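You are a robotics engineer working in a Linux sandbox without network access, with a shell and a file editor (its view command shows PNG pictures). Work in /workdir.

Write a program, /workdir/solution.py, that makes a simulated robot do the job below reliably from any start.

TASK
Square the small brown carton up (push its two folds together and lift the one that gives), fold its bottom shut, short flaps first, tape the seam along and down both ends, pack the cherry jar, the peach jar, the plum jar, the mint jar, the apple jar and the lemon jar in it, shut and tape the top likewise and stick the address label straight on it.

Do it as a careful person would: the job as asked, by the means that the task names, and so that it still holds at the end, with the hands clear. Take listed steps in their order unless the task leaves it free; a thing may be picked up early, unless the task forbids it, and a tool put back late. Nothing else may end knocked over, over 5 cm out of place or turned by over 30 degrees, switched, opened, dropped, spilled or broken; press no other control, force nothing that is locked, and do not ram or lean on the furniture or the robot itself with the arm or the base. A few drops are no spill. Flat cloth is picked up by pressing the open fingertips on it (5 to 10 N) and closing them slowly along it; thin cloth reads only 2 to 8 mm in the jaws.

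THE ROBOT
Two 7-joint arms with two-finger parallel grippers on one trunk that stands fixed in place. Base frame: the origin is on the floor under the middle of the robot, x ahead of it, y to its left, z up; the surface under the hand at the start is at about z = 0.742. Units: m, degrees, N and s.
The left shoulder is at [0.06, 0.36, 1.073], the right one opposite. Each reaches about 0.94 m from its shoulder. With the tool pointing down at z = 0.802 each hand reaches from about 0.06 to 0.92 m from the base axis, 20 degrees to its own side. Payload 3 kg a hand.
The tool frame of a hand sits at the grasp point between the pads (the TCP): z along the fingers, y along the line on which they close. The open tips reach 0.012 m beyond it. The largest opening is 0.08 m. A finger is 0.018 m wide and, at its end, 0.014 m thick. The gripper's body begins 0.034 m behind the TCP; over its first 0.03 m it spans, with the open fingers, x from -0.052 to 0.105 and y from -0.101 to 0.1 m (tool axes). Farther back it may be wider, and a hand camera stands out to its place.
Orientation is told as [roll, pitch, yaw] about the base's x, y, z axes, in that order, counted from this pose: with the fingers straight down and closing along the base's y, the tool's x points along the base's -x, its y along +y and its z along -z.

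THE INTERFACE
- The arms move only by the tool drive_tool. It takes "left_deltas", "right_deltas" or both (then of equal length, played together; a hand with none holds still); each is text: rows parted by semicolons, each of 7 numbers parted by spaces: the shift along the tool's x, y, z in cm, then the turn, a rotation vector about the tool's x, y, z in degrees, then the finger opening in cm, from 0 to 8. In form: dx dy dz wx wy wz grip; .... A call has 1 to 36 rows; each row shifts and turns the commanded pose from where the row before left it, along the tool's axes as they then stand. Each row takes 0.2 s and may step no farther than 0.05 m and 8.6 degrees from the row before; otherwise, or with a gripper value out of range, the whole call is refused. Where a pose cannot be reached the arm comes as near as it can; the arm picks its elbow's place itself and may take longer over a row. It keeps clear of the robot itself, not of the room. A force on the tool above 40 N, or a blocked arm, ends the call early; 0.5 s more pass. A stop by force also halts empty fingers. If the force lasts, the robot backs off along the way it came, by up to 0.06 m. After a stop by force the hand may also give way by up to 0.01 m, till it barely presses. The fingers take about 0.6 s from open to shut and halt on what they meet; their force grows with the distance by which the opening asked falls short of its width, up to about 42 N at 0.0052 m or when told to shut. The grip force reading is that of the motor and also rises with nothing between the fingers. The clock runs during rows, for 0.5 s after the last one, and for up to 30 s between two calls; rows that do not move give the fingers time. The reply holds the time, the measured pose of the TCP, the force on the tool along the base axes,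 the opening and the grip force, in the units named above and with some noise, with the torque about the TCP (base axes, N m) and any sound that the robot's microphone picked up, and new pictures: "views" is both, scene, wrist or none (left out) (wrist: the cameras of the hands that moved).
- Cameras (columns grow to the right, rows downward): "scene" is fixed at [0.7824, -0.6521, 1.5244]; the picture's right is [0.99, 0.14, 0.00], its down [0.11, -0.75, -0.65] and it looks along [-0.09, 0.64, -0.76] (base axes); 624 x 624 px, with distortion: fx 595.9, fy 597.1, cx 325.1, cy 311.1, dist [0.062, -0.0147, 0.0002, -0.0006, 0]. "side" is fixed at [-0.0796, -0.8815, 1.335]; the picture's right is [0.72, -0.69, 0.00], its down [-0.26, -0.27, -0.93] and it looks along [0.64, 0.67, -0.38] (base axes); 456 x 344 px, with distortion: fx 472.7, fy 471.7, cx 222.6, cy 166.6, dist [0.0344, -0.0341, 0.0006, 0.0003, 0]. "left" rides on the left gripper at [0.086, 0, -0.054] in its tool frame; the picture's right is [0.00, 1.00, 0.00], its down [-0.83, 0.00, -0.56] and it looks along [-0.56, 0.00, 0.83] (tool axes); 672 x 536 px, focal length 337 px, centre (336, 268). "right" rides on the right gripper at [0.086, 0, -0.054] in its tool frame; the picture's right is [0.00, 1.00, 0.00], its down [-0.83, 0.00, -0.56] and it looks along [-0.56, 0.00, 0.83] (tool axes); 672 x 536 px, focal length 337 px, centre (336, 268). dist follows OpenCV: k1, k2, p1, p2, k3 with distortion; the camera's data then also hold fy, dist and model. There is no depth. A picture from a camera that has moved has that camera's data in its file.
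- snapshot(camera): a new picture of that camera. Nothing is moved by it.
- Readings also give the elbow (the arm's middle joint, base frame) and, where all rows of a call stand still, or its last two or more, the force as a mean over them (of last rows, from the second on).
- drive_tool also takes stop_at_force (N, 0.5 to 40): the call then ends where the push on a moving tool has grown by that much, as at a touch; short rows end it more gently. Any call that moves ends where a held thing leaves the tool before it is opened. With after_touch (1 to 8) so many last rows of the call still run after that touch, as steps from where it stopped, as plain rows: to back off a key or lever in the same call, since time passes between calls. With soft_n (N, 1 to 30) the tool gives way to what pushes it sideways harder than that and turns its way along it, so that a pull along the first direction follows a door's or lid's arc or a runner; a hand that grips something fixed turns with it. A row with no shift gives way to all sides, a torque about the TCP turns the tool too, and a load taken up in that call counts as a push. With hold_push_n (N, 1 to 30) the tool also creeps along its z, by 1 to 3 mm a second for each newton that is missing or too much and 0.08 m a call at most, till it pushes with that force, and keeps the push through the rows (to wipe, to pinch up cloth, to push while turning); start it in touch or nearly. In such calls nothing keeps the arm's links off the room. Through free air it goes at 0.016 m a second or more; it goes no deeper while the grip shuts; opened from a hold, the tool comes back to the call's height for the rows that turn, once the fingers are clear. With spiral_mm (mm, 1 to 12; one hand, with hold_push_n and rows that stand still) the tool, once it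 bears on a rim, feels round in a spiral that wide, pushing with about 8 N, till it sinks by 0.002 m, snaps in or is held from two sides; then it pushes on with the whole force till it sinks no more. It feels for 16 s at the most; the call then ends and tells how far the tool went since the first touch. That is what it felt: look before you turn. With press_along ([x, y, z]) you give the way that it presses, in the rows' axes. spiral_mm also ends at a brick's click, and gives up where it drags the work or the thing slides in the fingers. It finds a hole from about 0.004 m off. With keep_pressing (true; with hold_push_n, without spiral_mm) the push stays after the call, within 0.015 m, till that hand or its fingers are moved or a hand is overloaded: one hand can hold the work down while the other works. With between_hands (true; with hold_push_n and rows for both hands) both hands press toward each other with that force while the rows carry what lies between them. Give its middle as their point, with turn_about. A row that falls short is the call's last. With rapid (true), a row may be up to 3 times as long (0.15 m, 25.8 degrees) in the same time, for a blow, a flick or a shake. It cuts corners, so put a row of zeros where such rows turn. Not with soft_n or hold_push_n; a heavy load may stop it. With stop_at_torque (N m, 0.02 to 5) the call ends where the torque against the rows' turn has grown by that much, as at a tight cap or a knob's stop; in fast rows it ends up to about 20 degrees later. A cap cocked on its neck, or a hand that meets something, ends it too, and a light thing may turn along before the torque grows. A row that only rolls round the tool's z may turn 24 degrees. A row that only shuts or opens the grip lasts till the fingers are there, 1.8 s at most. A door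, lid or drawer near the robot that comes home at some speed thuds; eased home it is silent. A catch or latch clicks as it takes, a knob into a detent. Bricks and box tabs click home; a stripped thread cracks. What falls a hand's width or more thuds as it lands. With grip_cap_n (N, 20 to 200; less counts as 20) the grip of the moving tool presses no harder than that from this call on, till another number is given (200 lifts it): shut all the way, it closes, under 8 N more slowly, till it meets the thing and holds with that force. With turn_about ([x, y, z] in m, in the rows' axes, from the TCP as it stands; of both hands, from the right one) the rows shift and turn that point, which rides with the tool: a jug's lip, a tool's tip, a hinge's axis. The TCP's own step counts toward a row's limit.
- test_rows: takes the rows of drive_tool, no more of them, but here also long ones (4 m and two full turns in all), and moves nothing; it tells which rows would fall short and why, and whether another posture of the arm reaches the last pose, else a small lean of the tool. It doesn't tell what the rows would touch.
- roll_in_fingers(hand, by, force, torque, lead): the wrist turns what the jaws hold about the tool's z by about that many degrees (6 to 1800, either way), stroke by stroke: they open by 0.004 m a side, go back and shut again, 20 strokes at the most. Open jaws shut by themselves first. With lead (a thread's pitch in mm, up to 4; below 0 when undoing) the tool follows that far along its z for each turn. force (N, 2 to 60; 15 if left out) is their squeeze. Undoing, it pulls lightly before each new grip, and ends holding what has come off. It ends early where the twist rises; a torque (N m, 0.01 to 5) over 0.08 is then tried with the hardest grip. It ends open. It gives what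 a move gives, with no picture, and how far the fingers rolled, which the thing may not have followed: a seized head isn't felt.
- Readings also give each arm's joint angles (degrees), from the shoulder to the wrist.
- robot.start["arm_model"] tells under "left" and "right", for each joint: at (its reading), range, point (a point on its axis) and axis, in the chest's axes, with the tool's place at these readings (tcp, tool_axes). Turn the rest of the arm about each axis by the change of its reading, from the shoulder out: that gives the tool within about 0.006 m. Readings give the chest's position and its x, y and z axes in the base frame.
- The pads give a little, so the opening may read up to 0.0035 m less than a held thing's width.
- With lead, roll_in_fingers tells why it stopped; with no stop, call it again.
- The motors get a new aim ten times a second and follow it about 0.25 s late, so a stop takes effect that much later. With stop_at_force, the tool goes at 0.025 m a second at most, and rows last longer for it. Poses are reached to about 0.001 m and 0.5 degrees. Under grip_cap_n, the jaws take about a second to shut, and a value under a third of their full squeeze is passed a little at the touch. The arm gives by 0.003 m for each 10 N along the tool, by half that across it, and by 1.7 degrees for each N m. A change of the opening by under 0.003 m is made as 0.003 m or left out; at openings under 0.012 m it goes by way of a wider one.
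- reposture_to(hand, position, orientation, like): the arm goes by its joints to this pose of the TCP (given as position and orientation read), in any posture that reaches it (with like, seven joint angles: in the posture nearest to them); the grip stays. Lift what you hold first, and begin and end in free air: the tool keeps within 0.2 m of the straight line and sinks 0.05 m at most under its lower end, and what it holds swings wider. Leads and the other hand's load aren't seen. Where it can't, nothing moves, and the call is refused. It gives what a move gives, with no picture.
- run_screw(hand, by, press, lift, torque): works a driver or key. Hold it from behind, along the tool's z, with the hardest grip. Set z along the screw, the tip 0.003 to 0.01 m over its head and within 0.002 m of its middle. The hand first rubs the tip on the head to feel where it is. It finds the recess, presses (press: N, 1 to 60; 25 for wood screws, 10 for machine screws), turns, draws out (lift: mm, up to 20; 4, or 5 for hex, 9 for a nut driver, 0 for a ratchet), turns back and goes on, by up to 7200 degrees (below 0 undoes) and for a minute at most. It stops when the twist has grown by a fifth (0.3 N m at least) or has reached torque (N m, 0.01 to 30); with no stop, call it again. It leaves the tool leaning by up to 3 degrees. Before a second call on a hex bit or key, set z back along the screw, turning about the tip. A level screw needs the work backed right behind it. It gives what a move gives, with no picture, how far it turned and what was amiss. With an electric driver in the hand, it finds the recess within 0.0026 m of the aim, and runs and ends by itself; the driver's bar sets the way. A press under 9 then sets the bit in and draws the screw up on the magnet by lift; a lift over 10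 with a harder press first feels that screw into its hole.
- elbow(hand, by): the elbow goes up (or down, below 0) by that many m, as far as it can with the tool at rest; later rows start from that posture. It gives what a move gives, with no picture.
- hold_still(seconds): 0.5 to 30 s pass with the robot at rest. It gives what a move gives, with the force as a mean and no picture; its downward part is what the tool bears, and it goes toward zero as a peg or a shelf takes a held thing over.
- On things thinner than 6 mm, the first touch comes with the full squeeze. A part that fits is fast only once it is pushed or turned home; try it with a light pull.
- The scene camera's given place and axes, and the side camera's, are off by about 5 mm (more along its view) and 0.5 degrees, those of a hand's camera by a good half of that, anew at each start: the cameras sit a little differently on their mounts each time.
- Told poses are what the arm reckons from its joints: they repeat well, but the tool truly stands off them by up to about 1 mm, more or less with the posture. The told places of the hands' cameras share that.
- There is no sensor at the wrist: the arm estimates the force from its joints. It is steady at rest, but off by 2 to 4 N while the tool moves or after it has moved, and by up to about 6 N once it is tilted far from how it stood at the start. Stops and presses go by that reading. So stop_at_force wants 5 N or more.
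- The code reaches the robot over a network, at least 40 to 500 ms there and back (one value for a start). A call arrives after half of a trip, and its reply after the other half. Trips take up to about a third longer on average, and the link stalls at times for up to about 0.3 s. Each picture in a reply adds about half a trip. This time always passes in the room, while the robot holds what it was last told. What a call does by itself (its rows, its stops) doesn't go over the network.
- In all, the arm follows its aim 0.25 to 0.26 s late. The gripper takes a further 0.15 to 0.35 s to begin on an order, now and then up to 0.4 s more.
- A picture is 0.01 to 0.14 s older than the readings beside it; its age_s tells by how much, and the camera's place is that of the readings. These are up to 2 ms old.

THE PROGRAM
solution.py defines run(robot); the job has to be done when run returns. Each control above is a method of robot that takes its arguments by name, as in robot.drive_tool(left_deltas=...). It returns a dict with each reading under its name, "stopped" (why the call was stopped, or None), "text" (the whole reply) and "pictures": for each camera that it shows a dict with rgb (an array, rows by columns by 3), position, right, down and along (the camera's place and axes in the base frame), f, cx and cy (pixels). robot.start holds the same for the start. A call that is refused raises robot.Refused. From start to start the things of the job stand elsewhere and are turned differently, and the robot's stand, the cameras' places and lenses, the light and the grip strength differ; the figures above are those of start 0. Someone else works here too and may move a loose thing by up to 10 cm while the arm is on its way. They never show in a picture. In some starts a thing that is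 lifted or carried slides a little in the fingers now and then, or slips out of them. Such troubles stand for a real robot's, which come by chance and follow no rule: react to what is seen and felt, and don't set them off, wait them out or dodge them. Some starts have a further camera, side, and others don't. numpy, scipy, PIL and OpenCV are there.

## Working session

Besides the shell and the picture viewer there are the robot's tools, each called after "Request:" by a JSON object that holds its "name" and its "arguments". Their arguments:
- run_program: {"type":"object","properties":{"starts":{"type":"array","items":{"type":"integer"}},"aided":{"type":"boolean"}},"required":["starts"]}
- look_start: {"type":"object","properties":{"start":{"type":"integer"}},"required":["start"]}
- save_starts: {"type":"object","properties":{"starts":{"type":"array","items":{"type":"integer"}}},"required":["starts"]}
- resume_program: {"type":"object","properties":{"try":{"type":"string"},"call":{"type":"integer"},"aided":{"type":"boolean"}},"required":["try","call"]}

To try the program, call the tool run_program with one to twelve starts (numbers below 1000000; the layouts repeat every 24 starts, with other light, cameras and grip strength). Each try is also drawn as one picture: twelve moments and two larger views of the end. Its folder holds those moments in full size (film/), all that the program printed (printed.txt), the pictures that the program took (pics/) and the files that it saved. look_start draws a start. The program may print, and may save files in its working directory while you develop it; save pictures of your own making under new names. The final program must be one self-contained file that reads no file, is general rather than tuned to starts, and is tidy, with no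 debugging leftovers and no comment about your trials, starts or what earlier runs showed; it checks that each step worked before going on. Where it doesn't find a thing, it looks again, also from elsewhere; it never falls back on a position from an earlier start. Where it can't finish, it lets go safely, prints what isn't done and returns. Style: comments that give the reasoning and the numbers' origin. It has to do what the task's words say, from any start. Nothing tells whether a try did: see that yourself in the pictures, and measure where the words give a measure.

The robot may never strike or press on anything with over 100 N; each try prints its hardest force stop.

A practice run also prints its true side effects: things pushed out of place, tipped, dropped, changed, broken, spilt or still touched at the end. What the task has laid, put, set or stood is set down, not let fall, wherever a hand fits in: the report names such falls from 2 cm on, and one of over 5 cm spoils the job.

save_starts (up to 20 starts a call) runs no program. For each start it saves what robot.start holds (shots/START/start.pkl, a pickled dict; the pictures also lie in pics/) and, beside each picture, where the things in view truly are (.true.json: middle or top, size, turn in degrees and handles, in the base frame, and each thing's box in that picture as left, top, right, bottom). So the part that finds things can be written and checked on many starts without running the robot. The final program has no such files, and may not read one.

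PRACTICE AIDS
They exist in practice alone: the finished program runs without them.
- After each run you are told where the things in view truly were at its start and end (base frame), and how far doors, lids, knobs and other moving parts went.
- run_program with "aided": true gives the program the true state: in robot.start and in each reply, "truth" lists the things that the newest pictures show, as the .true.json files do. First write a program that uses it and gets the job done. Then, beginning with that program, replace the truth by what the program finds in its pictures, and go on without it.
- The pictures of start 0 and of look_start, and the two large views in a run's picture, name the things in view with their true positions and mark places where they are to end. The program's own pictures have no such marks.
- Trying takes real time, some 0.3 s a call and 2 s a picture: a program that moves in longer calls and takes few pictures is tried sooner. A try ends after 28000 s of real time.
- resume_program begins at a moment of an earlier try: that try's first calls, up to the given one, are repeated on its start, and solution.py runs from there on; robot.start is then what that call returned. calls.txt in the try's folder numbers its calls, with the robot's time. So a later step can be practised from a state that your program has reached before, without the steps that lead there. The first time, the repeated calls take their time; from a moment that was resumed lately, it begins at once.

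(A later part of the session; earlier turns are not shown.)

```bash
cd /workdir; cat src/b_see.py; cat src/e_poses.py
```

```text
# ---------------------------------------------------------------- seeing

class View:
    """A hand camera's picture. Pixels that show the robot's hands are NaN."""

    def __init__(self, hand, picture, hiding, mount):
        self.hand, self.focal = hand, picture["f"]
        self.centre = vec(picture["cx"], picture["cy"])
        self.told_place = np.array(picture["position"], float)
        self.told_axes = np.column_stack([picture["right"], picture["down"], picture["along"]])
        self.remount(mount)
        self.rgb = picture["rgb"].astype(np.float32)
        hidden = np.zeros(self.rgb.shape[:2], np.uint8)
        for corners in hiding:
            corners = corners[(corners - self.place) @ self.axes[:, 2] > 0.02]
            if len(corners) > 2:
                cv2.fillConvexPoly(hidden, cv2.convexHull(self.pixels(corners).astype(np.int32)), 1)
        self.rgb[hidden > 0] = np.nan

    def remount(self, mount):
        """mount: how the camera truly sits against its told place, a shift and a turn in its own axes."""
        self.place = self.told_place + self.told_axes @ mount[:3]
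        self.axes = self.told_axes @ Rotation.from_rotvec(mount[3:], degrees=True).as_matrix()

    def pixels(self, points):
        rays = (points - self.place) @ self.axes
        return self.centre + self.focal * rays[..., :2] / np.maximum(rays[..., 2:], 1e-3)

    def cast(self, pixel, z):
        ray = self.axes @ np.append((pixel - self.centre) / self.focal, 1.0)
        return self.place + ray * (z - self.place[2]) / ray[2]

    def colours(self, points):
        """The colours seen at a two-dimensional array of points."""
        uv = np.clip(self.pixels(points), -9, 9999).astype(np.float32)
        return cv2.remap(self.rgb, uv, None, cv2.INTER_LINEAR, borderValue=(np.nan,) * 3)


def level_grid(middle, reach, z, step):
    xs, ys = (np.arange(c - r, c + r, step) for c, r in zip(middle, np.broadcast_to(reach, 2)))
    return np.stack([*np.meshgrid(xs, ys, indexing="ij"), np.full((len(xs), len(ys)), z)], -1)


def circle(radius, count):
    angles = np.arange(count) * 360 / count
    return radius * np.column_stack([cos(angles), sin(angles), 0 * angles])


# Each of these rises where the named thing begins, whatever the exposure and the colour cast.

def cardness(rgb):
    """Card is brighter and yellower than wood, and yellower than glare."""
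    return (2 * rgb[..., 1] - 0.7 * rgb[..., 0] - rgb[..., 2]) / 60


def redness(rgb):
    return 4 * (rgb[..., 0] + rgb[..., 2] - 2 * rgb[..., 1]) / (rgb.sum(-1) + 60)


def greyness(rgb):
    """Grey paper against reddish wood."""
    return (2 * rgb[..., 1] - 1.4 * rgb[..., 0]) / 60


def whiteness(rgb):
    return rgb.min(-1) / 100


CORNERS = ((1, -1), (1, 1), (-1, 1), (-1, -1))  # of a rectangle, anticlockwise


def edge(start, end, count=20):
    """Points along a straight edge with their outward direction, for an outline run anticlockwise."""
    start, end = np.array(start, float), np.array(end, float)
    shares = (np.arange(count) + 1) / (count + 1)
    outward = np.cross(end - start, Z)
    return np.array([(start + (end - start) * s, outward / norm(outward)) for s in shares])


def search_outline(views, outline, feature, z, middle, reach, headings, step=0.003):
    """The pose (x, y, heading) near the middle at which the outline best follows the pictures' edges."""
    half = int(norm(outline[:, 0, :2]).max() / step) + 2
    grid = level_grid(middle, np.add(reach, half * step), z, step)
    layers, scores = np.round(outline[:, 0, 2] / 0.015), [0] * len(headings)
    for layer in set(layers):  # the pictures are laid on each height that the outline has
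        part = outline[layers == layer]
        slopes = np.zeros((2, *grid.shape[:2]), np.float32)
        for view in views:
            level = cv2.GaussianBlur(feature(view.colours(grid + part[:, 0, 2].mean() * Z)), (0, 0), 1.2)
            slope = np.nan_to_num(np.gradient(level))
            # Saturated, so that a long faint edge counts for more than a short glaring one.
            slopes += slope / (np.hypot(*slope) + 0.05)
        for (index, heading), axis in product(enumerate(headings), range(2)):
            points, outward = (part @ turn(Z, heading).T).transpose(1, 0, 2)
            kernel = np.zeros((2 * half + 1,) * 2, np.float32)
            np.add.at(kernel, tuple(np.round(points[:, :2] / step).astype(int).T + half), -outward[:, axis])
            scores[index] += cv2.filter2D(slopes[axis], -1, kernel)[half:-half, half:-half]
    index, i, j = np.unravel_index(np.argmax(scores), np.shape(scores))
    return vec(*grid[i + half, j + half, :2], headings[index])


def fit_outline(views, shape, feature, z, guess, spread):
    """Moves an outline onto the nearest edges in the pictures.

    guess holds x, y, heading and then the arguments of shape; spread is how far each may be off.
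    Returns the fitted values and the share of the visible outline that lies on an edge.
    """
    def placed(values):
        frame, outline = Frame(*values[:3], z), shape(*values[3:])
        return frame.world(outline[:, 0]), outline[:, 1] @ frame.axes.T

    guess, spread = np.array(guess, float), np.array(spread, float)
    values, share = guess, 0.0
    for reach in (0.012, 0.006, 0.004):
        points, outward = placed(values)
        offsets = np.arange(-reach - 0.002, reach + 0.00201, 0.0005)
        sideways = np.cross(Z, outward)
        found, visible = [], 0
        for view in views:
            lines = points[:, None] + outward[:, None] * offsets[:, None]
            level = sum(feature(view.colours(lines + sideways[:, None] * s)) for s in (-0.002, 0, 0.002)) / 3
            level = cv2.blur(np.nan_to_num(level, nan=1e4), (3, 1))
            fall = level[:, :-6] - level[:, 6:]  # over 3 mm, which spans a blurred edge
            seen = level.max(1) < 100
            peak = (fall * (1 - 0.4 * (offsets[3:-3] / reach) ** 2)).argmax(1)
            usable = seen & (fall.max(1) > 0.08)
            pixel = view.pixels(points + outward * offsets[3:-3][peak, None])
            tangent = view.pixels(points + sideways * 0.001) - view.pixels(points)
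            across = tangent[:, ::-1] * (1, -1) / norm(tangent)[:, None]
            # Scaled so that the misses come out in metres at the thing.
            across *= ((points - view.place) @ view.axes[:, 2] / view.focal)[:, None]
            found.append((view, usable, pixel, across))
            visible += seen.sum()

        def misses(trial):
            moved = placed(trial)[0]
            return np.concatenate([((v.pixels(moved) - p) * a).sum(1)[u] for v, u, p, a in found])

        def cost(trial):
            return np.append(misses(trial) / (reach / 6), (trial - guess) / spread)

        values = least_squares(cost, values, loss="cauchy", x_scale=spread, max_nfev=15).x
        # An outline that is mostly hidden cannot reach a good share.
        share = (abs(misses(values)) < 0.002).sum() / max(visible, 0.45 * len(points))
    return values, share


def ring_depth(view, middles, radius=LID_RING):
    """How much darker than the white on both sides the ring is, in blue, at 24 places round each middle."""
    blue = [view.colours(middles[:, None] + circle(radius + d, 24))[..., 2] for d in (-0.003, 0, 0.0026)]
    return (blue[0] + blue[2]) / 2 - blue[1], np.minimum(blue[0], blue[2]) - blue[1]


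def find_lids(view, middle, reach, z):
    """Upright jars in one picture: a list of (pixel of the lid's middle, its ring's tint)."""
    step = 0.0015
    grid = level_grid(middle, reach, z, step)
    blue = view.colours(grid)[..., 2]

    def shifted(offset):
        shift = np.float32([[1, 0, -offset[1] / step], [0, 1, -offset[0] / step]])
        return cv2.warpAffine(blue, shift, blue.shape[::-1], borderValue=np.nan)

    # A lid is a white disc with a dark ring, brighter than what lies round it.
    score = 0
    for way in circle(1.0, 16):
        inner, ring, outer, beyond = (shifted(way * r) for r in (0.011, LID_RING, 0.0172, 0.025))
        score = score + np.tanh(((inner + outer) / 2 - ring) / 8) + 0.6 * np.tanh((inner - beyond) / 25)
    score = np.nan_to_num(score / 16)
    lids = []
    while score.max() > 0.8 and len(lids) < 12:
        i, j = np.unravel_index(score.argmax(), score.shape)
        score[max(i - 20, 0):i + 21, max(j - 20, 0):j + 21] = 0
        near = level_grid(grid[i, j, :2], 0.0024, z, 0.0002).reshape(-1, 3)
        depth, clear = ring_depth(view, near)
        k = np.nan_to_num(np.sqrt(np.maximum(depth, 0)).mean(1)).argmax()
        white, ring = (view.colours(near[k] + circle(r, 24)[None])[0] for r in (0.0105, LID_RING))
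        white = np.percentile(white, 70, 0)
        ringed = (clear[k] > -2).mean() > 0.55 and (depth[k] > 2).mean() > 0.8
        if ringed and white.min() > max(70, 0.68 * white.max()) and depth[k].mean() > 5:
            lids.append((view.pixels(near[k]), 1 - np.median(ring, 0) / white))
    return lids


# Direction of the light that each lid's ring takes away (red, green, blue), in the task's order.
JAR_TINTS = {"cherry": (0.36, 0.67, 0.65), "peach": (0.14, 0.40, 0.91), "plum": (0.53, 0.63, 0.57),
             "mint": (0.60, 0.33, 0.72), "apple": (0.42, 0.59, 0.69), "lemon": (0.09, 0.17, 0.98)}
# In a bright picture the orange ring looks yellow. The share of green in the jam's colour still tells them apart.
JAM_GREEN = {"cherry": 0.2, "peach": 0.3, "plum": 0.23, "mint": 0.5, "apple": 0.29, "lemon": 0.4}


def gather_lids(views, middle, reach, z=TABLE + JAR_H):
    """Groups the lids of several pictures by place: one list of (view, pixel, tint) for each jar."""
    groups = []
    for view in views:
        for pixel, tint in find_lids(view, middle, reach, z):
            place = view.cast(pixel, TABLE + JAR_H)
            same = [group for group in groups if norm(lid_place(group) - place) < 0.02]
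            if same:
                same[0].append((view, pixel, tint))
            else:
                groups.append([(view, pixel, tint)])
    return groups


def lid_place(group):
    places = np.array([view.cast(pixel, TABLE + JAR_H) for view, pixel, _ in group])
    ranges = norm(places - [view.place for view, _, _ in group])
    return np.average(places, 0, ranges ** -4)  # near, steep views are much the better ones


def jam_green(group):
    """The paler half of what the cameras see of a jar's side is its label and gleam, and is left out."""
    ring, depths = lid_place(group) + circle(JAR_R, 36), vec(0.022, 0.03, 0.038, 0.046)[:, None, None]
    seen = [view.colours(ring[np.argsort(norm(ring - view.place))[:11]] - depths * Z) for view, _, _ in group]
    rgb = np.reshape(seen, (-1, 3)) + 4
    paleness = rgb.min(1) / rgb.max(1)
    return np.median((rgb[:, 1] / rgb.sum(1))[paleness <= np.nanmedian(paleness)])


def name_jars(groups, names, places=None):
    """Gives each name the group whose ring and jam have the best fitting colours, and which is near its old place."""
    if not groups or not names:
        return {}
    tints = np.array([sum(tint for _, _, tint in group) for group in groups])
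    cost = norm((tints / norm(tints)[:, None])[None] - np.array([JAR_TINTS[name] for name in names])[:, None])
    greens = np.subtract.outer([JAM_GREEN[name] for name in names], [jam_green(group) for group in groups])
    cost += 2 * np.nan_to_num(abs(greens), nan=0.05)
    cost += [0.5 / len(group) for group in groups]  # a lid that one picture alone shows may be none
    if places:
        cost += [[norm(lid_place(group) - places[name]) > 0.13 for group in groups] for name in names]
    return {names[row]: groups[column] for row, column in zip(*linear_sum_assignment(cost))}


def find_fallen_jar(views, name, middle, reach):
    """A jar on its side shows a pale neck between its jam and its golden lid. Returns its Frame, lid ahead, or None."""
    # Four bands over its upper half, each at a distance from its middle and with a radius: foot, shoulder, neck, lid.
    bands = np.array([(a, r * sin(angle), r * cos(angle)) for angle in range(-75, 76, 25)
                      for a, r in ((-0.022, JAR_R), (0.008, JAR_R), (0.0145, 0.0205), (0.022, JAR_R))])
    jam = 1 - 0.93 * np.divide(JAR_TINTS[name], max(JAR_TINTS[name]))  # the ring's colour, but deeper
    hues = np.array([jam / jam.max(), jam / jam.max(), (1, 1, 1), (1, 0.8, 0.35)])
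    z = TABLE + JAR_R + 0.005  # it lies on the table or on the flat carton
    middles, headings = level_grid(middle[:2], reach, z, 0.003).reshape(-1, 3), range(0, 360, 10)
    scores = np.zeros((len(headings), len(middles)))
    for (index, heading), view in product(enumerate(headings), views):
        rgb = view.colours(middles[:, None] + bands @ turn(Z, heading).T).reshape(len(middles), -1, 4, 3) + 4
        rgb /= rgb.max(-1, keepdims=True)
        _, shoulder, neck, lid = rgb.min(-1).mean(1).T
        paler = np.maximum(neck - np.maximum(shoulder, lid), 0)
        scores[index] += np.nan_to_num(paler * np.exp(-norm(rgb - hues).mean(1).sum(1))) / len(views)
    index, best = np.unravel_index(scores.argmax(), scores.shape)
    return Frame(*middles[best, :2], headings[index], z) if scores.max() > 0.055 else None  # a jar gives 0.1 to 0.3


def fit_mounts(groups):
    """How each hand camera truly sits: a lid must come out at the same place from every side."""
    spread = np.repeat([0.002, 0.25], 3)  # the told mounts are off by about 3 mm and 0.3 degrees in all

    def cost(values):
        mounts = dict(zip(HANDS, values.reshape(2, 6) * spread))
        misses = []
        for group in groups:
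            for view, _, _ in group:
                view.remount(mounts[view.hand])
            place = lid_place(group)
            misses += [(view.pixels(place) - pixel) / 0.5 for view, pixel, _ in group]
        return np.concatenate([values, *misses])

    values = least_squares(cost, np.zeros(12), loss="soft_l1", f_scale=2.0).x
    return dict(zip(HANDS, values.reshape(2, 6) * spread))


# The flat carton's frame has its origin midway between the folds, with the bottom flaps toward -a.
FOLD = 0.18                            # from there to each fold
FLAT_DEPTH = WALL_H / 2 + FLAP + 0.0005  # and to the long flaps' edges


def lying_outline(angle=2.0):
    """The upper layer of the lying carton, opened by this angle: a level long wall and a sloping short one."""
    a, n = FLAT_DEPTH, FOLD - CARD
    short = a - np.interp(angle, [2, 10], [0, 0.0035])  # when flat, the longer flap shows from underneath
    low, high = 0.004, 0.0045 + 2 * HALF_W * sin(angle)
    right = -n + 2 * HALF_W * (1 - cos(angle))
    ridge = right + 2 * HALF_L - 0.008
    return np.vstack([edge((a, n, low), (-a, n, low), 30), edge((-a, right, high), (a, right, high), 30),
                      edge((-a, ridge, high), (-a, right, high)), edge((a, right, high), (a, ridge, high)),
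                      edge((-short, n, low), (-short, ridge, high), 14),
                      edge((short, ridge, high), (short, n, low), 14)])


def top_outline(left=90.0, right=90.0, skew=0.0):
    """The long flaps of a standing carton, about their creases. 90 is shut, 0 upright, -90 spread out."""
    edges = []
    for side, angle in ((1, left), (-1, right)):
        crease = vec(side * HALF_W * sin(skew), side * HALF_W * cos(skew), 0)
        rim = crease + FLAP * vec(0, -side * sin(angle), cos(angle))
        inner, outer = (rim, crease + side * Y * CARD / 2) if angle > 0 else (crease, rim)
        end = side * X * (HALF_L - CARD / 2)
        corners = [inner + end, outer + end, outer - end, inner - end]
        edges += [edge(corners[i], corners[i + 1], count=count) for i, count in enumerate((12, 24, 12))]
    return np.vstack(edges)


def rim_outline(lean=0.0, skew=0.0):
    """The edges of the four open flaps. The short ones stand upright, the long ones lean outward."""
    corners = [vec(a * HALF_L + n * HALF_W * sin(skew), n * HALF_W * cos(skew), FLAP) for a, n in CORNERS]
    shifts = [FLAP * vec(0, n * sin(lean), cos(lean) - 1) * abs(n) for n in (-1, 0, 1, 0)]
    return np.vstack([edge(corners[i - 1] + shift, corners[i] + shift) for i, shift in enumerate(shifts)])


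# The tape gun lies on its side. Its frame has a along the handle and its origin at the handle's mid height.
GUN_Z = TABLE + 0.029
GUN_HUB, GUN_ROLLER, ROLLER_R = vec(0.129, 0.028, 0.026), vec(0.235, -0.032, 0), 0.0115
HANDLE_FIT = [0.012], [0.003]  # the handle is tall and looks wider from the side, so its half width is fitted too


def gun_outline(half_width):
    """The red parts: the handle and the hub of the roll."""
    ways, w = circle(1.0, 30), half_width
    return np.vstack([edge((-0.055, -w, 0), (0.045, -w, 0), count=16), edge((0.045, w, 0), (-0.055, w, 0), count=16),
                      edge((-0.058, w, 0.006), (-0.058, -w, 0.006), count=10),
                      np.stack([GUN_HUB + 0.036 * ways, ways], 1)])


def hub_rim(picture):
    """How far the held gun's red hub reaches along a fan of rays in the picture. It is 4 cm from the camera."""
    angles, lengths = np.arange(0, 100, 10), np.arange(0, 440, 2)
    rays = (130, 80) + lengths[:, None] * np.column_stack([cos(angles), sin(angles)])[:, None]
    rgb = cv2.blur(cv2.remap(picture["rgb"], rays.astype(np.float32), None, cv2.INTER_LINEAR), (3, 1)) + 1.0
    yellow = (rgb[..., 1] - rgb[..., 2]) / rgb[..., 0]
    return lengths[(yellow[:, 5:] - yellow[:, :-5]).argmax(1)]  # the tape begins there


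def tape_contrast(views, box, places):
    """How much more amber than the card beside it the carton's middle line is at places (a, h)."""
    ns = vec(-0.046, -0.04, 0.04, 0.046, -0.012, -0.004, 0.004, 0.012)
    points = box.world(np.array([[(a, n, h) for n in ns] for a, h in places]))
    rgb = np.array([view.colours(points) for view in views])
    amber = (rgb[..., 0] - rgb[..., 2]) / (rgb[..., 0] + rgb[..., 2] + 20)
    return np.nanmax(np.nanmean(amber[..., 4:], 2) - np.nanmean(amber[..., :4], 2), 0)  # one view is free of glare


def label_outline():
    corners = [(a * LABEL_L / 2, n * LABEL_W / 2, 0) for a, n in CORNERS]
    return np.vstack([edge(corners[i - 1], corners[i], count=15) for i in range(4)])


# The leaflet leans back on a stand. Its frame has its origin at the middle of its foot.
LEAFLET_HALF, LEAFLET_SLOPE = 0.21, 0.63


def leaflet_outline():
    w, top = LEAFLET_HALF, vec(LEAFLET_SLOPE, 0, 1) * 0.025
    return np.vstack([edge(w * Y, -w * Y, 60), edge(-w * Y, top - w * Y, 12), edge(top + w * Y, w * Y, 12)])


def table_edges(views, middle):
    """x of the table's front edge and y of its right and left ends, found outward from the y middle."""
    step = 0.002
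    grid = level_grid((0.65, middle), (0.2, 0.75), TABLE, step)
    rgb = np.array([view.colours(grid) for view in views])
    wood = np.nanmax((rgb[..., 0] - rgb[..., 2]) / (rgb[..., 0] + rgb[..., 2] + 20), 0)  # one view is free of glare
    # The wall and the next table are not brown; things on the table hide only part of a line across it.
    brown = np.nanpercentile(wood[len(wood) // 3:], 60, 0)
    plain = np.flatnonzero(cv2.blur(np.nan_to_num(brown), (1, 9))[:, 0] < 0.6 * np.nanmedian(brown))
    ys = grid[0, :, 1]
    right = max(ys[plain][ys[plain] < middle - 0.3], default=ys[0])
    left = min(ys[plain][ys[plain] > middle + 0.3], default=ys[-1])
    # The floor is wooden too, but darker.
    light = np.log(rgb.sum(-1) + 30)[:, :, (ys > right) & (ys < left)]
    rise = np.nan_to_num(np.nanmedian(light[:, 4:] - light[:, :-4], (0, 2)))
    return grid[rise.argmax() + 2, 0, 0], right, left


def locate(views, shape, feature, z, near, reach, swing, extra=(), extra_spread=()):
    """A thing within reach and swing of the pose near: its Frame, its shape's values, the fit's share."""
    headings = near[2] + np.arange(-swing, swing + 0.1, 3)
    starts = (search_outline(views, shape(*extra), feature, z, near[:2], reach, headings), near)
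    values, share = max((fit_outline(views, shape, feature, z, [*start, *extra], [0.01, 0.01, 4, *extra_spread])
                         for start in starts), key=lambda fit: fit[1])
    return Frame(*values[:3], z), values[3:], share


# ---------------------------------------------------------------- the hands on the carton
# A standing carton's frame has a along the seam, away from the robot, and h = 0 at the long flaps' creases.

BOTTOM_UP = TABLE + FLAP + WALL_H + 0.0005  # it stands on its open top flaps
UPRIGHT = TABLE + WALL_H + 0.0025           # it stands on its shut bottom
PINCH = 0.058                               # a flap is pinched this far from its crease
PINCH_TWIST = 15                            # this slant in the flap's plane keeps the wrist off its singularity


def squeeze_poses(flat, angle, push, heights):
    """Both hands at the folds of the lying carton when it is open by angle, each aimed push into it.

    The left fingers, shut, block the left fold with the edge of their tips. The right hand hooks the
    right fold with one finger and lifts it round the lower end of the right wall.
    """
    # The rising left wall passes under the lump on the left hand, which then backs off and serves as its stop.
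    back = max(0, 0.04 - 0.055 * cos(angle) / sin(angle))
    # The hook stays a little below the fold, so that it cannot slip over it.
    lift = 0.15 * (sin(angle) - sin(2)) - np.interp(angle, [20, 60, 90], [0, 0.004, 0.006])
    inward = 0.15 * (1 - cos(angle)) - np.interp(angle, [10, 90], [0, 0.003])
    blocker = flat.down(-90, np.interp(angle, [10, 30], [-4, 0]))  # once upright, its camera clears the tape gun
    return {"left": point_at(flat.at(0, FOLD + back - push, heights["left"]), vec(-0.009, 0, TIP), blocker, 0),
            "right": point_at(flat.at(0, inward + push - FOLD, heights["right"] + lift), vec(0, -0.04, TIP),
                              flat.down(0, 15), 8)}


def shear_pose(box, hand, angle, offset, lean, reach=PINCH):
    """A hand on the long flap of a standing carton whose corners stand at angle, offset along that flap.

    The flap is bent outward by lean, or the two hands would not get past each other.
    """
    side = SIDE[hand]
    crease = box.at(side * HALF_W * cos(angle) + offset, side * HALF_W * sin(angle))
    return Pose(crease + reach * Z, box.down(pitch=PINCH_TWIST), 0).turned(turn(box.along, -side * lean), crease)


def flap_way(outward, angle):
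    """Along a flap from its crease, and out of its outer face. At 0 it is upright, at 90 shut."""
    return Z * cos(angle) - outward * sin(angle), outward * cos(angle) + Z * sin(angle)


def on_flap(crease, outward, angle, distance, axes, grip, face=1):
    along, normal = flap_way(outward, angle)
    return touching(crease + along * distance + face * normal * CARD / 2, face * normal, axes, grip)


def splay_pose(box, hand, angle):
    """Shut fingers on the inner face of a long flap."""
    side = SIDE[hand]
    axes = box.down(-90 * side, -side * np.interp(angle, [-40, 10], [0, 15]))
    return on_flap(box.at(0, side * HALF_W), side * box.left, angle, 0.06, axes, 0, face=-1)


def crease_pose(box, skew, hand, angle):
    """Shut fingers on the outer face of a short flap: the left hand on the far one, the right on the near one."""
    side = SIDE[hand]
    # Off the middle the pushes would skew the carton, so the hands make room for each other by leaning apart.
    if hand == "left":
        axes = box.down(-180, np.interp(angle, [0, 80], [-18, -8]), np.interp(angle, [0, 70], [0, 17]))
    else:
        axes = box.down(0, np.interp(angle, [0, 80], [10, 8]), np.interp(angle, [0, 70], [-10, -15]))
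    crease = box.at(side * HALF_L, 0, -0.0035)  # a card lower than the long flaps' creases
    distance = np.interp(angle, [-20, 20, 100], [0.063, 0.055, 0.047])
    return on_flap(crease, side * turn(Z, -skew) @ box.along, angle, distance, axes, 0)


def fold_pose(box, hand, angle):
    """Open fingers on the outer face of a long flap. A flap that is spread far rides on their sides."""
    side, left = SIDE[hand], hand == "left"
    lean = np.interp(angle, [-88, -65, 0, 80], [20, 30, 30, 40 if left else 42])  # less at first: the camera is low
    outward, steep = side * box.left, max(angle, -lean)
    crease = box.at(-0.025 if left else 0.035, side * HALF_W)
    crease = crease + FLAP * (flap_way(outward, angle)[0] - flap_way(outward, steep)[0])
    axes = box.down(-90 * side, -side * lean)
    return on_flap(crease, outward, steep, np.interp(angle, [-30, 20], [0.062, 0.042 if left else 0.05]), axes, 8)


def rim_pose(box, a, n, lean):
    """Open fingers on the carton's top, leaning outward. Their pads grip only up to a lean of 12 degrees."""
    side = np.sign(n)
    return touching(box.at(a, n, CARD / 2), Z, box.down(-90 * side, -lean * side), 8)


def clamp_pose(hand, middle, heading, roll, push):
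    """A level hand whose open fingertips press flat on a long wall, where their pads grip."""
    side, axes = SIDE[hand], turn(Z, heading) @ turn(Y, roll)
    place = middle + axes @ Y * side * (HALF_W + CARD / 2 + TIP - push)
    return Pose(place, axes @ np.column_stack([-Z, side * X, -side * Y]), 4)


TAIL = 0.053     # the tape runs a little over half way down each end, as the leaflet shows
GUN_HANDLE = 0.022
# The gun is gripped at the front of its handle, 5 cm behind its balance point. A weak grip would let its nose
# sink; so the hand goes deep and leans back till the lump on its body lies on the handle and props it.
GUN_GRIP, GUN_LEAN = vec(0.05, 0, -0.011), turn(Y, 17)
OVER_HANDLE = (0.01, 0.065), (-0.101, 0.101)  # there the hand's body comes lower than a jar's lid


class GunHold:
    """How the gun sits in the left fingers."""

    def __init__(self, rim=None):
        self.rim = rim    # where the hand's camera saw its hub's rim when it was gripped
        self.askew = 0.0  # the hand is turned by this much on the handle, in the gun's plane
        self.slid = 0.0   # the gun has slid out by this much toward its nose

    @property
    def axes(self):
        """The tool's, in the gun's frame."""
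        return turn(Z, self.askew) @ down(180) @ GUN_LEAN

    @property
    def roller(self):
        """Its place in the tool's axes."""
        return (GUN_ROLLER - GUN_GRIP + self.slid * X) @ self.axes

    def pose(self, box, a, h, pitch, n=0.0):
        """The hand with the roller at a place. At pitch 90 the gun points down, at more back to the robot."""
        pitch = max(pitch, 74 - self.askew)  # the wrist turns no farther
        nose = box.along * cos(pitch) - Z * sin(pitch)
        gun = np.column_stack([nose, np.cross(box.left, nose), box.left])
        return point_at(box.at(a, n, h), self.roller, gun @ self.axes, 0)


def gun_pose(gun):
    """The left hand on the gun where it lies."""
    return Pose(gun.at(*GUN_GRIP), gun.axes @ GunHold().axes, 0)


LABEL_BITE = 0.015  # how far the fingertips reach over the label's end
LABEL_N = -0.034    # it goes on the right top flap, beside the seam, as the leaflet shows


def label_pose(tip, heading, slant, grip):
    """The right hand, 37 degrees from level and closing up and down, with its fingertips at a place.

    slant turns the fingers to the right in the plane in which they pinch.
    """
    return point_at(tip, TIP * Z, turn(Z, heading) @ down(90, 0, 37 - 90) @ turn(Y, slant), grip)
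```

```bash
cd /workdir; ./mk final; cp solution.py final_098.py; wc solution.py; python3 -m pyflakes solution.py 2>&1 | head; grep -n "open(\|pickle\|import os\|truth" solution.py
```

```text
  1885  12869 100169 solution.py
python3.13: No module named pyflakes
```

Request:
{"name": "run_program", "arguments": {"starts": [144,145,146,147,148,149,150,151,152,153,154,155], "aided": false}}

```text
start 144: the program ran to its end; ended at 1028 s after 508 calls; force stops 0; side effects: none; picture: runs/098_start144/film.png
truly, at the start (base frame, m): small brown carton middle [0.71, 0.045, 0.744], turned -90.0 degrees; cherry jar middle [0.645, 0.215, 0.77], turned -105.0 degrees; small brown carton inside top [0.67, 0.045, 0.82], turned -90.0 degrees; peach jar middle [0.736, 0.18, 0.77], turned -87.0 degrees; plum jar middle [0.809, 0.215, 0.77], turned -91.0 degrees; mint jar middle [0.636, -0.4, 0.77], turned -87.0 degrees; apple jar middle [0.667, -0.257, 0.77], turned -166.0 degrees; lemon jar middle [0.897, -0.303, 0.77], turned -11.0 degrees; address label middle [0.76, -0.395, 0.817], turned -90.0 degrees; label feeder middle [0.786, -0.395, 0.779], turned -90.0 degrees; small brown carton right bottom flap middle [0.63, -0.135, 0.746], turned to -0.0 degrees (shut 90.0, open 0.0); small brown carton back bottom flap middle [0.626, -0.105, 0.753], turned to 0.0 degrees (shut 90.0, open 0.0); small brown carton right wall middle [0.71, -0.136, 0.746], turned to 2.0 degrees (shut 90.0, open 0.0); small brown carton back wall middle [0.71, -0.105, 0.753], turned to 178.0 degrees (shut 90.0, open 0.0); small brown carton right top flap middle [0.79, -0.135, 0.746], turned to -0.0 degrees (shut 90.0, open 0.0); small brown carton back top flap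 middle [0.794, -0.105, 0.753], turned to 0.0 degrees (shut 90.0, open 0.0)
truly, at the end (base frame, m): small brown carton middle [0.638, -0.043, 0.789], turned -160.0 degrees; cherry jar middle [0.623, 0.005, 0.773], turned -84.0 degrees; small brown carton inside top [0.612, 0.029, 0.75], turned -160.0 degrees; peach jar middle [0.605, 0.057, 0.773], turned -103.0 degrees; plum jar middle [0.642, 0.093, 0.777], turned 31.0 degrees; lemon jar middle [0.563, 0.028, 0.777], turned 98.0 degrees; address label middle [0.623, -0.003, 0.837], turned -70.0 degrees; small brown carton back top flap middle [0.599, 0.066, 0.835], turned to 90.2 degrees (shut 90.0, open 0.0); small brown carton back wall middle [0.586, 0.102, 0.789], turned to 89.9 degrees (shut 90.0, open 0.0); small brown carton left top flap middle [0.676, 0.053, 0.831], turned to 89.9 degrees (shut 90.0, open 0.0); small brown carton right top flap middle [0.547, 0.006, 0.831], turned to 89.9 degrees (shut 90.0, open 0.0); label feeder middle [0.786, -0.395, 0.779], turned -90.0 degrees; red tape gun middle [0.76, 0.347, 0.771], turned 9.0 degrees; small brown carton front top flap middle [0.625, -0.007, 0.835], turned to 90.2 degrees (shut 90.0, open 0.0); small brown carton back bottom flap middle [0.599, 0.066, 0.744], turned to 90.0 degrees (shut 90.0, open 0.0); small brown carton left wall middle [0.712, 0.066, 0.789], turned to 90.1 degrees (shut 90.0, open 0.0)
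truly, parts that move: small brown carton right bottom flap turns from 90 (shut) to 0 (open) degrees: -0 at the start, -0 to 108.8 on the way, 89.7 at the end; small brown carton back bottom flap turns from 90 (shut) to 0 (open) degrees: 0 at the start, -149.1 to 90.3 on the way, 90 at the end; small brown carton right wall turns from 90 (shut) to 0 (open) degrees: 2 at the start, 2 to 135 on the way, 90.1 at the end; small brown carton back wall turns from 90 (shut) to 0 (open) degrees: 178 at the start, 45 to 178 on the way, 89.9 at the end; small brown carton right top flap turns from 90 (shut) to 0 (open) degrees: -0 at the start, -0 to 103.1 on the way, 89.9 at the end; small brown carton back top flap turns from 90 (shut) to 0 (open) degrees: 0 at the start, -150.7 to 90.3 on the way, 90.2 at the end; small brown carton left wall turns from 90 (shut) to 0 (open) degrees: 2 at the start, 2 to 135 on the way, 90.1 at the end; small brown carton left bottom flap turns from 90 (shut) to 0 (open) degrees: 0 at the start, 0 to 110.1 on the way, 89.7 at the end
The carton is packed, taped and labelled.

start 145: the program ran to its end; ended at 1102 s after 499 calls; force stops 0; side effects: none; picture: runs/098_start145/film.png
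truly, at the start (base frame, m): small brown carton middle [0.642, 0.169, 0.744], turned -77.0 degrees; cherry jar middle [0.625, 0.363, 0.77], turned -122.0 degrees; small brown carton inside top [0.603, 0.16, 0.82], turned -77.0 degrees; peach jar middle [0.72, 0.382, 0.77], turned -5.0 degrees; plum jar middle [0.796, 0.363, 0.77], turned 80.0 degrees; mint jar middle [0.663, -0.207, 0.77], turned -48.0 degrees; apple jar middle [0.765, -0.108, 0.77], turned 106.0 degrees; lemon jar middle [0.9, -0.147, 0.77], turned 32.0 degrees; address label middle [0.76, -0.245, 0.817], turned -90.0 degrees; small brown carton right bottom flap middle [0.606, -0.024, 0.746], turned to -0.0 degrees (shut 90.0, open 0.0); small brown carton back bottom flap middle [0.595, 0.004, 0.753], turned to 0.0 degrees (shut 90.0, open 0.0); small brown carton left bottom flap middle [0.557, 0.18, 0.75], turned to 0.0 degrees (shut 90.0, open 0.0); small brown carton front bottom flap middle [0.56, 0.15, 0.744], turned to 0.0 degrees (shut 90.0, open 0.0); small brown carton right wall middle [0.683, -0.006, 0.746], turned to 2.0 degrees (shut 90.0, open 0.0); small brown carton back wall middle [0.676, 0.023, 0.753], turned to 178.0 degrees (shut 90.0, open 0.0); small brown carton left wall middle [0.635, 0.199, 0.75], turned to 2.0 degrees (shut 90.0, open 0.0)
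truly, at the end (base frame, m): small brown carton middle [0.639, -0.034, 0.789], turned -160.0 degrees; cherry jar middle [0.619, 0.012, 0.773], turned 177.0 degrees; small brown carton inside top [0.613, 0.038, 0.75], turned -160.0 degrees; peach jar middle [0.601, 0.064, 0.773], turned -17.0 degrees; plum jar middle [0.64, 0.102, 0.777], turned 99.0 degrees; mint jar middle [0.662, 0.041, 0.777], turned -170.0 degrees; apple jar middle [0.582, -0.026, 0.777], turned -61.0 degrees; lemon jar middle [0.56, 0.035, 0.777], turned -45.0 degrees; address label middle [0.625, 0.006, 0.837], turned -70.0 degrees; label feeder middle [0.786, -0.245, 0.779], turned -90.0 degrees; small brown carton back wall middle [0.585, 0.11, 0.789], turned to 90.7 degrees (shut 90.0, open 0.0); small brown carton back top flap middle [0.598, 0.074, 0.835], turned to 90.2 degrees (shut 90.0, open 0.0); small brown carton front top flap middle [0.626, 0.002, 0.835], turned to 90.2 degrees (shut 90.0, open 0.0); small brown carton right top flap middle [0.548, 0.015, 0.831], turned to 89.9 degrees (shut 90.0, open 0.0); red tape gun middle [0.805, 0.511, 0.771], turned 6.0 degrees
truly, parts that move: small brown carton right bottom flap turns from 90 (shut) to 0 (open) degrees: -0 at the start, -0 to 109.3 on the way, 89.7 at the end; small brown carton back bottom flap turns from 90 (shut) to 0 (open) degrees: 0 at the start, -149.5 to 90.3 on the way, 90 at the end; small brown carton left bottom flap turns from 90 (shut) to 0 (open) degrees: 0 at the start, 0 to 109.6 on the way, 89.7 at the end; small brown carton front bottom flap turns from 90 (shut) to 0 (open) degrees: 0 at the start, -148.1 to 90.3 on the way, 90 at the end; small brown carton right wall turns from 90 (shut) to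 0 (open) degrees: 2 at the start, 2 to 135 on the way, 89.3 at the end; small brown carton back wall turns from 90 (shut) to 0 (open) degrees: 178 at the start, 45 to 178 on the way, 90.7 at the end; small brown carton left wall turns from 90 (shut) to 0 (open) degrees: 2 at the start, 2 to 135 on the way, 89.3 at the end; small brown carton left top flap turns from 90 (shut) to 0 (open) degrees: 0 at the start, -1.3 to 103 on the way, 89.8 at the end
The carton is packed, taped and labelled.

start 146: the program ran to its end; ended at 901 s after 434 calls; force stops 0; side effects: none; picture: runs/098_start146/film.png
truly, at the start (base frame, m): small brown carton middle [0.644, 0.108, 0.744], turned -89.0 degrees; cherry jar middle [0.597, 0.316, 0.77], turned 15.0 degrees; small brown carton inside top [0.604, 0.107, 0.82], turned -89.0 degrees; peach jar middle [0.686, 0.281, 0.77], turned -89.0 degrees; plum jar middle [0.786, 0.285, 0.77], turned -80.0 degrees; mint jar middle [0.66, -0.287, 0.77], turned -102.0 degrees; apple jar middle [0.563, -0.225, 0.77], turned 66.0 degrees; lemon jar middle [0.804, -0.217, 0.77], turned -120.0 degrees; address label middle [0.769, -0.335, 0.817], turned -98.0 degrees; small brown carton right bottom flap middle [0.567, -0.074, 0.746], turned to -0.0 degrees (shut 90.0, open 0.0); small brown carton back bottom flap middle [0.563, -0.044, 0.753], turned to 0.0 degrees (shut 90.0, open 0.0); small brown carton left bottom flap middle [0.563, 0.136, 0.75], turned to 0.0 degrees (shut 90.0, open 0.0); small brown carton right wall middle [0.647, -0.073, 0.746], turned to 2.0 degrees (shut 90.0, open 0.0); small brown carton front bottom flap middle [0.56, 0.106, 0.744], turned to 0.0 degrees (shut 90.0, open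 0.0); small brown carton back wall middle [0.646, -0.042, 0.753], turned to 178.0 degrees (shut 90.0, open 0.0); small brown carton left wall middle [0.643, 0.138, 0.75], turned to 2.0 degrees (shut 90.0, open 0.0)
truly, at the end (base frame, m): small brown carton middle [0.622, -0.043, 0.789], turned -160.0 degrees; cherry jar middle [0.6, 0.003, 0.773], turned 27.0 degrees; small brown carton inside top [0.595, 0.029, 0.75], turned -160.0 degrees; peach jar middle [0.581, 0.054, 0.773], turned -74.0 degrees; plum jar middle [0.621, 0.091, 0.777], turned -59.0 degrees; mint jar middle [0.644, 0.03, 0.777], turned -89.0 degrees; apple jar middle [0.562, -0.036, 0.777], turned -133.0 degrees; lemon jar middle [0.539, 0.025, 0.777], turned 53.0 degrees; address label middle [0.769, -0.335, 0.817], turned -98.0 degrees; red tape gun middle [0.825, 0.332, 0.788], turned 0.0 degrees; small brown carton front top flap middle [0.609, -0.007, 0.835], turned to 90.2 degrees (shut 90.0, open 0.0); small brown carton right top flap middle [0.53, 0.006, 0.831], turned to 89.9 degrees (shut 90.0, open 0.0); small brown carton left top flap middle [0.659, 0.052, 0.831], turned to 89.9 degrees (shut 90.0, open 0.0); small brown carton back top flap middle [0.58, 0.065, 0.835], turned to 90.2 degrees (shut 90.0, open 0.0); small brown carton left wall middle [0.694, 0.066, 0.789], turned to 89.1 degrees (shut 90.0, open 0.0); small brown carton back wall middle [0.567, 0.101, 0.789], turned to 90.9 degrees (shut 90.0, open 0.0)
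truly, parts that move: small brown carton right bottom flap turns from 90 (shut) to 0 (open) degrees: -0 at the start, -0 to 111.2 on the way, 89.7 at the end; small brown carton back bottom flap turns from 90 (shut) to 0 (open) degrees: 0 at the start, -149 to 90.3 on the way, 90 at the end; small brown carton left bottom flap turns from 90 (shut) to 0 (open) degrees: 0 at the start, 0 to 109.5 on the way, 89.7 at the end; small brown carton right wall turns from 90 (shut) to 0 (open) degrees: 2 at the start, 2 to 135 on the way, 89.1 at the end; small brown carton front bottom flap turns from 90 (shut) to 0 (open) degrees: 0 at the start, -148.7 to 90.3 on the way, 90 at the end; small brown carton back wall turns from 90 (shut) to 0 (open) degrees: 178 at the start, 45 to 178 on the way, 90.9 at the end; small brown carton left wall turns from 90 (shut) to 0 (open) degrees: 2 at the start, 2 to 135 on the way, 89.1 at the end; small brown carton left top flap turns from 90 (shut) to 0 (open) degrees: 0 at the start, -0.9 to 103.3 on the way, 89.9 at the end
Stopped: stopped in row 8 (left hand): the arm was blocked (forearm on something outside); the commanded pose is now the measured one. Not done: tape the top; stick the label on.

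start 147: the program ran to its end; ended at 161 s after 114 calls; force stops 0; side effects: none; picture: runs/098_start147/film.png
truly, at the start (base frame, m): small brown carton middle [0.699, 0.082, 0.744], turned -97.0 degrees; cherry jar middle [0.6, 0.291, 0.77], turned -119.0 degrees; small brown carton inside top [0.659, 0.087, 0.82], turned -97.0 degrees; peach jar middle [0.722, 0.243, 0.77], turned -94.0 degrees; plum jar middle [0.849, 0.288, 0.77], turned -115.0 degrees; mint jar middle [0.641, -0.232, 0.77], turned 66.0 degrees; apple jar middle [0.932, -0.306, 0.77], turned -37.0 degrees; lemon jar middle [0.775, -0.238, 0.77], turned 177.0 degrees; address label middle [0.731, -0.343, 0.817], turned -95.0 degrees; small brown carton right bottom flap middle [0.596, -0.086, 0.746], turned to -0.0 degrees (shut 90.0, open 0.0); small brown carton right wall middle [0.676, -0.097, 0.746], turned to 2.0 degrees (shut 90.0, open 0.0); small brown carton back bottom flap middle [0.596, -0.056, 0.753], turned to 0.0 degrees (shut 90.0, open 0.0); small brown carton back wall middle [0.679, -0.067, 0.753], turned to 178.0 degrees (shut 90.0, open 0.0); label feeder middle [0.757, -0.346, 0.779], turned -95.0 degrees; small brown carton right top flap middle [0.755, -0.107, 0.746], turned to -0.0 degrees (shut 90.0, open 0.0); small brown carton back top flap middle [0.763, -0.077, 0.753], turned to 0.0 degrees (shut 90.0, open 0.0)
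truly, at the end (base frame, m): small brown carton middle [0.699, 0.082, 0.744], turned -97.0 degrees; cherry jar middle [0.589, 0.3, 0.77], turned -117.0 degrees; small brown carton inside top [0.659, 0.087, 0.82], turned -97.0 degrees; peach jar middle [0.59, 0.371, 0.77], turned -46.0 degrees; plum jar middle [0.849, 0.288, 0.77], turned -115.0 degrees; mint jar middle [0.588, -0.231, 0.77], turned 82.0 degrees; apple jar middle [0.932, -0.306, 0.77], turned -37.0 degrees; lemon jar middle [0.775, -0.238, 0.77], turned 177.0 degrees; address label middle [0.731, -0.342, 0.817], turned -96.0 degrees; label feeder middle [0.757, -0.345, 0.779], turned -96.0 degrees; carton leaflet middle [0.963, 0.004, 0.875], turned -88.0 degrees; small brown carton right top flap middle [0.755, -0.107, 0.746], turned to -0.0 degrees (shut 90.0, open 0.0); small brown carton back top flap middle [0.763, -0.077, 0.753], turned to 0.0 degrees (shut 90.0, open 0.0); small brown carton left bottom flap middle [0.623, 0.122, 0.75], turned to 0.0 degrees (shut 90.0, open 0.0); small brown carton front bottom flap middle [0.616, 0.093, 0.744], turned to 0.0 degrees (shut 90.0, open 0.0)
truly, parts that move: small brown carton right bottom flap turns from 90 (shut) to 0 (open) degrees: -0 at the start, -0 to -0 on the way, -0 at the end; small brown carton right wall turns from 90 (shut) to 0 (open) degrees: 2 at the start, 2 to 2 on the way, 2 at the end; small brown carton back bottom flap turns from 90 (shut) to 0 (open) degrees: 0 at the start, 0 to 0 on the way, 0 at the end; small brown carton back wall turns from 90 (shut) to 0 (open) degrees: 178 at the start, 178 to 178 on the way, 178 at the end; small brown carton right top flap turns from 90 (shut) to 0 (open) degrees: -0 at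 the start, -0 to -0 on the way, -0 at the end; small brown carton back top flap turns from 90 (shut) to 0 (open) degrees: 0 at the start, 0 to 0 on the way, 0 at the end; small brown carton left wall turns from 90 (shut) to 0 (open) degrees: 2 at the start, 2 to 2 on the way, 2 at the end; small brown carton left bottom flap turns from 90 (shut) to 0 (open) degrees: 0 at the start, 0 to 0 on the way, 0 at the end
Stopped: stopped in row 2 (right hand): the arm was blocked (forearm on something outside); the commanded pose is now the measured one. Not done: square the carton up; stand it bottom up; spread the long bottom flaps; fold the bottom shut; tape the bottom; turn the carton over; spread the long top flaps; pack the jars; fold the top shut; tape the top; stick the label on.

start 148: the program ran to its end; ended at 994 s after 523 calls; force stops 0; side effects: none; picture: runs/098_start148/film.png
truly, at the start (base frame, m): small brown carton middle [0.721, 0.116, 0.744], turned -90.0 degrees; cherry jar middle [0.621, 0.315, 0.77], turned 120.0 degrees; small brown carton inside top [0.682, 0.116, 0.82], turned -90.0 degrees; peach jar middle [0.725, 0.323, 0.77], turned -114.0 degrees; plum jar middle [0.802, 0.328, 0.77], turned -101.0 degrees; mint jar middle [0.758, -0.18, 0.77], turned -51.0 degrees; apple jar middle [0.653, -0.295, 0.77], turned 51.0 degrees; lemon jar middle [0.601, -0.168, 0.77], turned -74.0 degrees; address label middle [0.873, -0.242, 0.817], turned -92.0 degrees; small brown carton right bottom flap middle [0.643, -0.065, 0.746], turned to -0.0 degrees (shut 90.0, open 0.0); small brown carton left bottom flap middle [0.641, 0.145, 0.75], turned to 0.0 degrees (shut 90.0, open 0.0); small brown carton back bottom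 flap middle [0.639, -0.035, 0.753], turned to 0.0 degrees (shut 90.0, open 0.0); small brown carton front bottom flap middle [0.638, 0.115, 0.744], turned to 0.0 degrees (shut 90.0, open 0.0); small brown carton right wall middle [0.723, -0.064, 0.746], turned to 2.0 degrees (shut 90.0, open 0.0); small brown carton back wall middle [0.722, -0.034, 0.753], turned to 178.0 degrees (shut 90.0, open 0.0); small brown carton left wall middle [0.721, 0.146, 0.75], turned to 2.0 degrees (shut 90.0, open 0.0)
truly, at the end (base frame, m): small brown carton middle [0.637, -0.043, 0.789], turned -159.0 degrees; cherry jar middle [0.619, 0.0, 0.773], turned 134.0 degrees; small brown carton inside top [0.609, 0.029, 0.75], turned -159.0 degrees; peach jar middle [0.6, 0.05, 0.773], turned -65.0 degrees; plum jar middle [0.637, 0.091, 0.777], turned -70.0 degrees; mint jar middle [0.661, 0.029, 0.777], turned -36.0 degrees; lemon jar middle [0.557, 0.024, 0.777], turned 77.0 degrees; address label middle [0.621, -0.004, 0.837], turned -69.0 degrees; small brown carton back wall middle [0.58, 0.1, 0.789], turned to 90.8 degrees (shut 90.0, open 0.0); small brown carton back top flap middle [0.594, 0.064, 0.835], turned to 90.2 degrees (shut 90.0, open 0.0); small brown carton front top flap middle [0.623, -0.008, 0.835], turned to 90.2 degrees (shut 90.0, open 0.0); small brown carton right top flap middle [0.544, 0.004, 0.831], turned to 89.9 degrees (shut 90.0, open 0.0); small brown carton left top flap middle [0.673, 0.052, 0.831], turned to 89.9 degrees (shut 90.0, open 0.0); small brown carton right wall middle [0.509, -0.01, 0.789], turned to 89.2 degrees (shut 90.0, open 0.0)
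truly, parts that move: small brown carton right bottom flap turns from 90 (shut) to 0 (open) degrees: -0 at the start, -0 to 108.3 on the way, 89.7 at the end; small brown carton left bottom flap turns from 90 (shut) to 0 (open) degrees: 0 at the start, 0 to 109 on the way, 89.7 at the end; small brown carton back bottom flap turns from 90 (shut) to 0 (open) degrees: 0 at the start, -149.3 to 90.3 on the way, 90 at the end; small brown carton front bottom flap turns from 90 (shut) to 0 (open) degrees: 0 at the start, -148.6 to 90.3 on the way, 90 at the end; small brown carton right wall turns from 90 (shut) to 0 (open) degrees: 2 at the start, 2 to 135 on the way, 89.2 at the end; small brown carton back wall turns from 90 (shut) to 0 (open) degrees: 178 at the start, 45 to 178 on the way, 90.8 at the end; small brown carton left wall turns from 90 (shut) to 0 (open) degrees: 2 at the start, 2 to 135 on the way, 89.2 at the end; small brown carton left top flap turns from 90 (shut) to 0 (open) degrees: 0 at the start, -1.3 to 103.2 on the way, 89.9 at the end
The carton is packed, taped and labelled.

start 149: the program ran to its end; ended at 941 s after 515 calls; force stops 0; side effects: none; picture: runs/098_start149/film.png
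truly, at the start (base frame, m): small brown carton middle [0.67, 0.028, 0.744], turned -77.0 degrees; cherry jar middle [0.714, 0.182, 0.77], turned 10.0 degrees; small brown carton inside top [0.632, 0.019, 0.82], turned -77.0 degrees; peach jar middle [0.63, 0.229, 0.77], turned 66.0 degrees; plum jar middle [0.86, 0.209, 0.77], turned -73.0 degrees; mint jar middle [0.627, -0.344, 0.77], turned -48.0 degrees; apple jar middle [0.711, -0.26, 0.77], turned -56.0 degrees; lemon jar middle [0.79, -0.292, 0.77], turned -173.0 degrees; address label middle [0.783, -0.393, 0.817], turned -91.0 degrees; small brown carton left bottom flap middle [0.586, 0.04, 0.75], turned to 0.0 degrees (shut 90.0, open 0.0); small brown carton front bottom flap middle [0.588, 0.01, 0.744], turned to 0.0 degrees (shut 90.0, open 0.0); small brown carton left wall middle [0.664, 0.057, 0.75], turned to 2.0 degrees (shut 90.0, open 0.0); small brown carton left top flap middle [0.742, 0.075, 0.75], turned to 0.0 degrees (shut 90.0, open 0.0); small brown carton front top flap middle [0.752, 0.046, 0.744], turned to 0.0 degrees (shut 90.0, open 0.0); small brown carton right bottom flap middle [0.632, -0.165, 0.746], turned to -0.0 degrees (shut 90.0, open 0.0); small brown carton back bottom flap middle [0.621, -0.137, 0.753], turned to 0.0 degrees (shut 90.0, open 0.0)
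truly, at the end (base frame, m): small brown carton middle [0.623, -0.053, 0.789], turned -163.0 degrees; cherry jar middle [0.608, -0.004, 0.773], turned -8.0 degrees; small brown carton inside top [0.601, 0.021, 0.75], turned -163.0 degrees; peach jar middle [0.592, 0.047, 0.773], turned 46.0 degrees; plum jar middle [0.634, 0.084, 0.777], turned -61.0 degrees; mint jar middle [0.652, 0.021, 0.777], turned 42.0 degrees; apple jar middle [0.57, -0.039, 0.777], turned 141.0 degrees; lemon jar middle [0.551, 0.023, 0.777], turned 34.0 degrees; address label middle [0.611, -0.013, 0.837], turned -73.0 degrees; small brown carton back top flap middle [0.591, 0.058, 0.835], turned to 90.2 degrees (shut 90.0, open 0.0); small brown carton back wall middle [0.58, 0.095, 0.789], turned to 89.8 degrees (shut 90.0, open 0.0); small brown carton left top flap middle [0.667, 0.041, 0.831], turned to 89.9 degrees (shut 90.0, open 0.0); small brown carton right top flap middle [0.536, 0.001, 0.831], turned to 89.9 degrees (shut 90.0, open 0.0); label feeder middle [0.809, -0.394, 0.779], turned -91.0 degrees; small brown carton front top flap middle [0.612, -0.016, 0.835], turned to 90.2 degrees (shut 90.0, open 0.0); small brown carton back bottom flap middle [0.591, 0.058, 0.744], turned to 90.0 degrees (shut 90.0, open 0.0)
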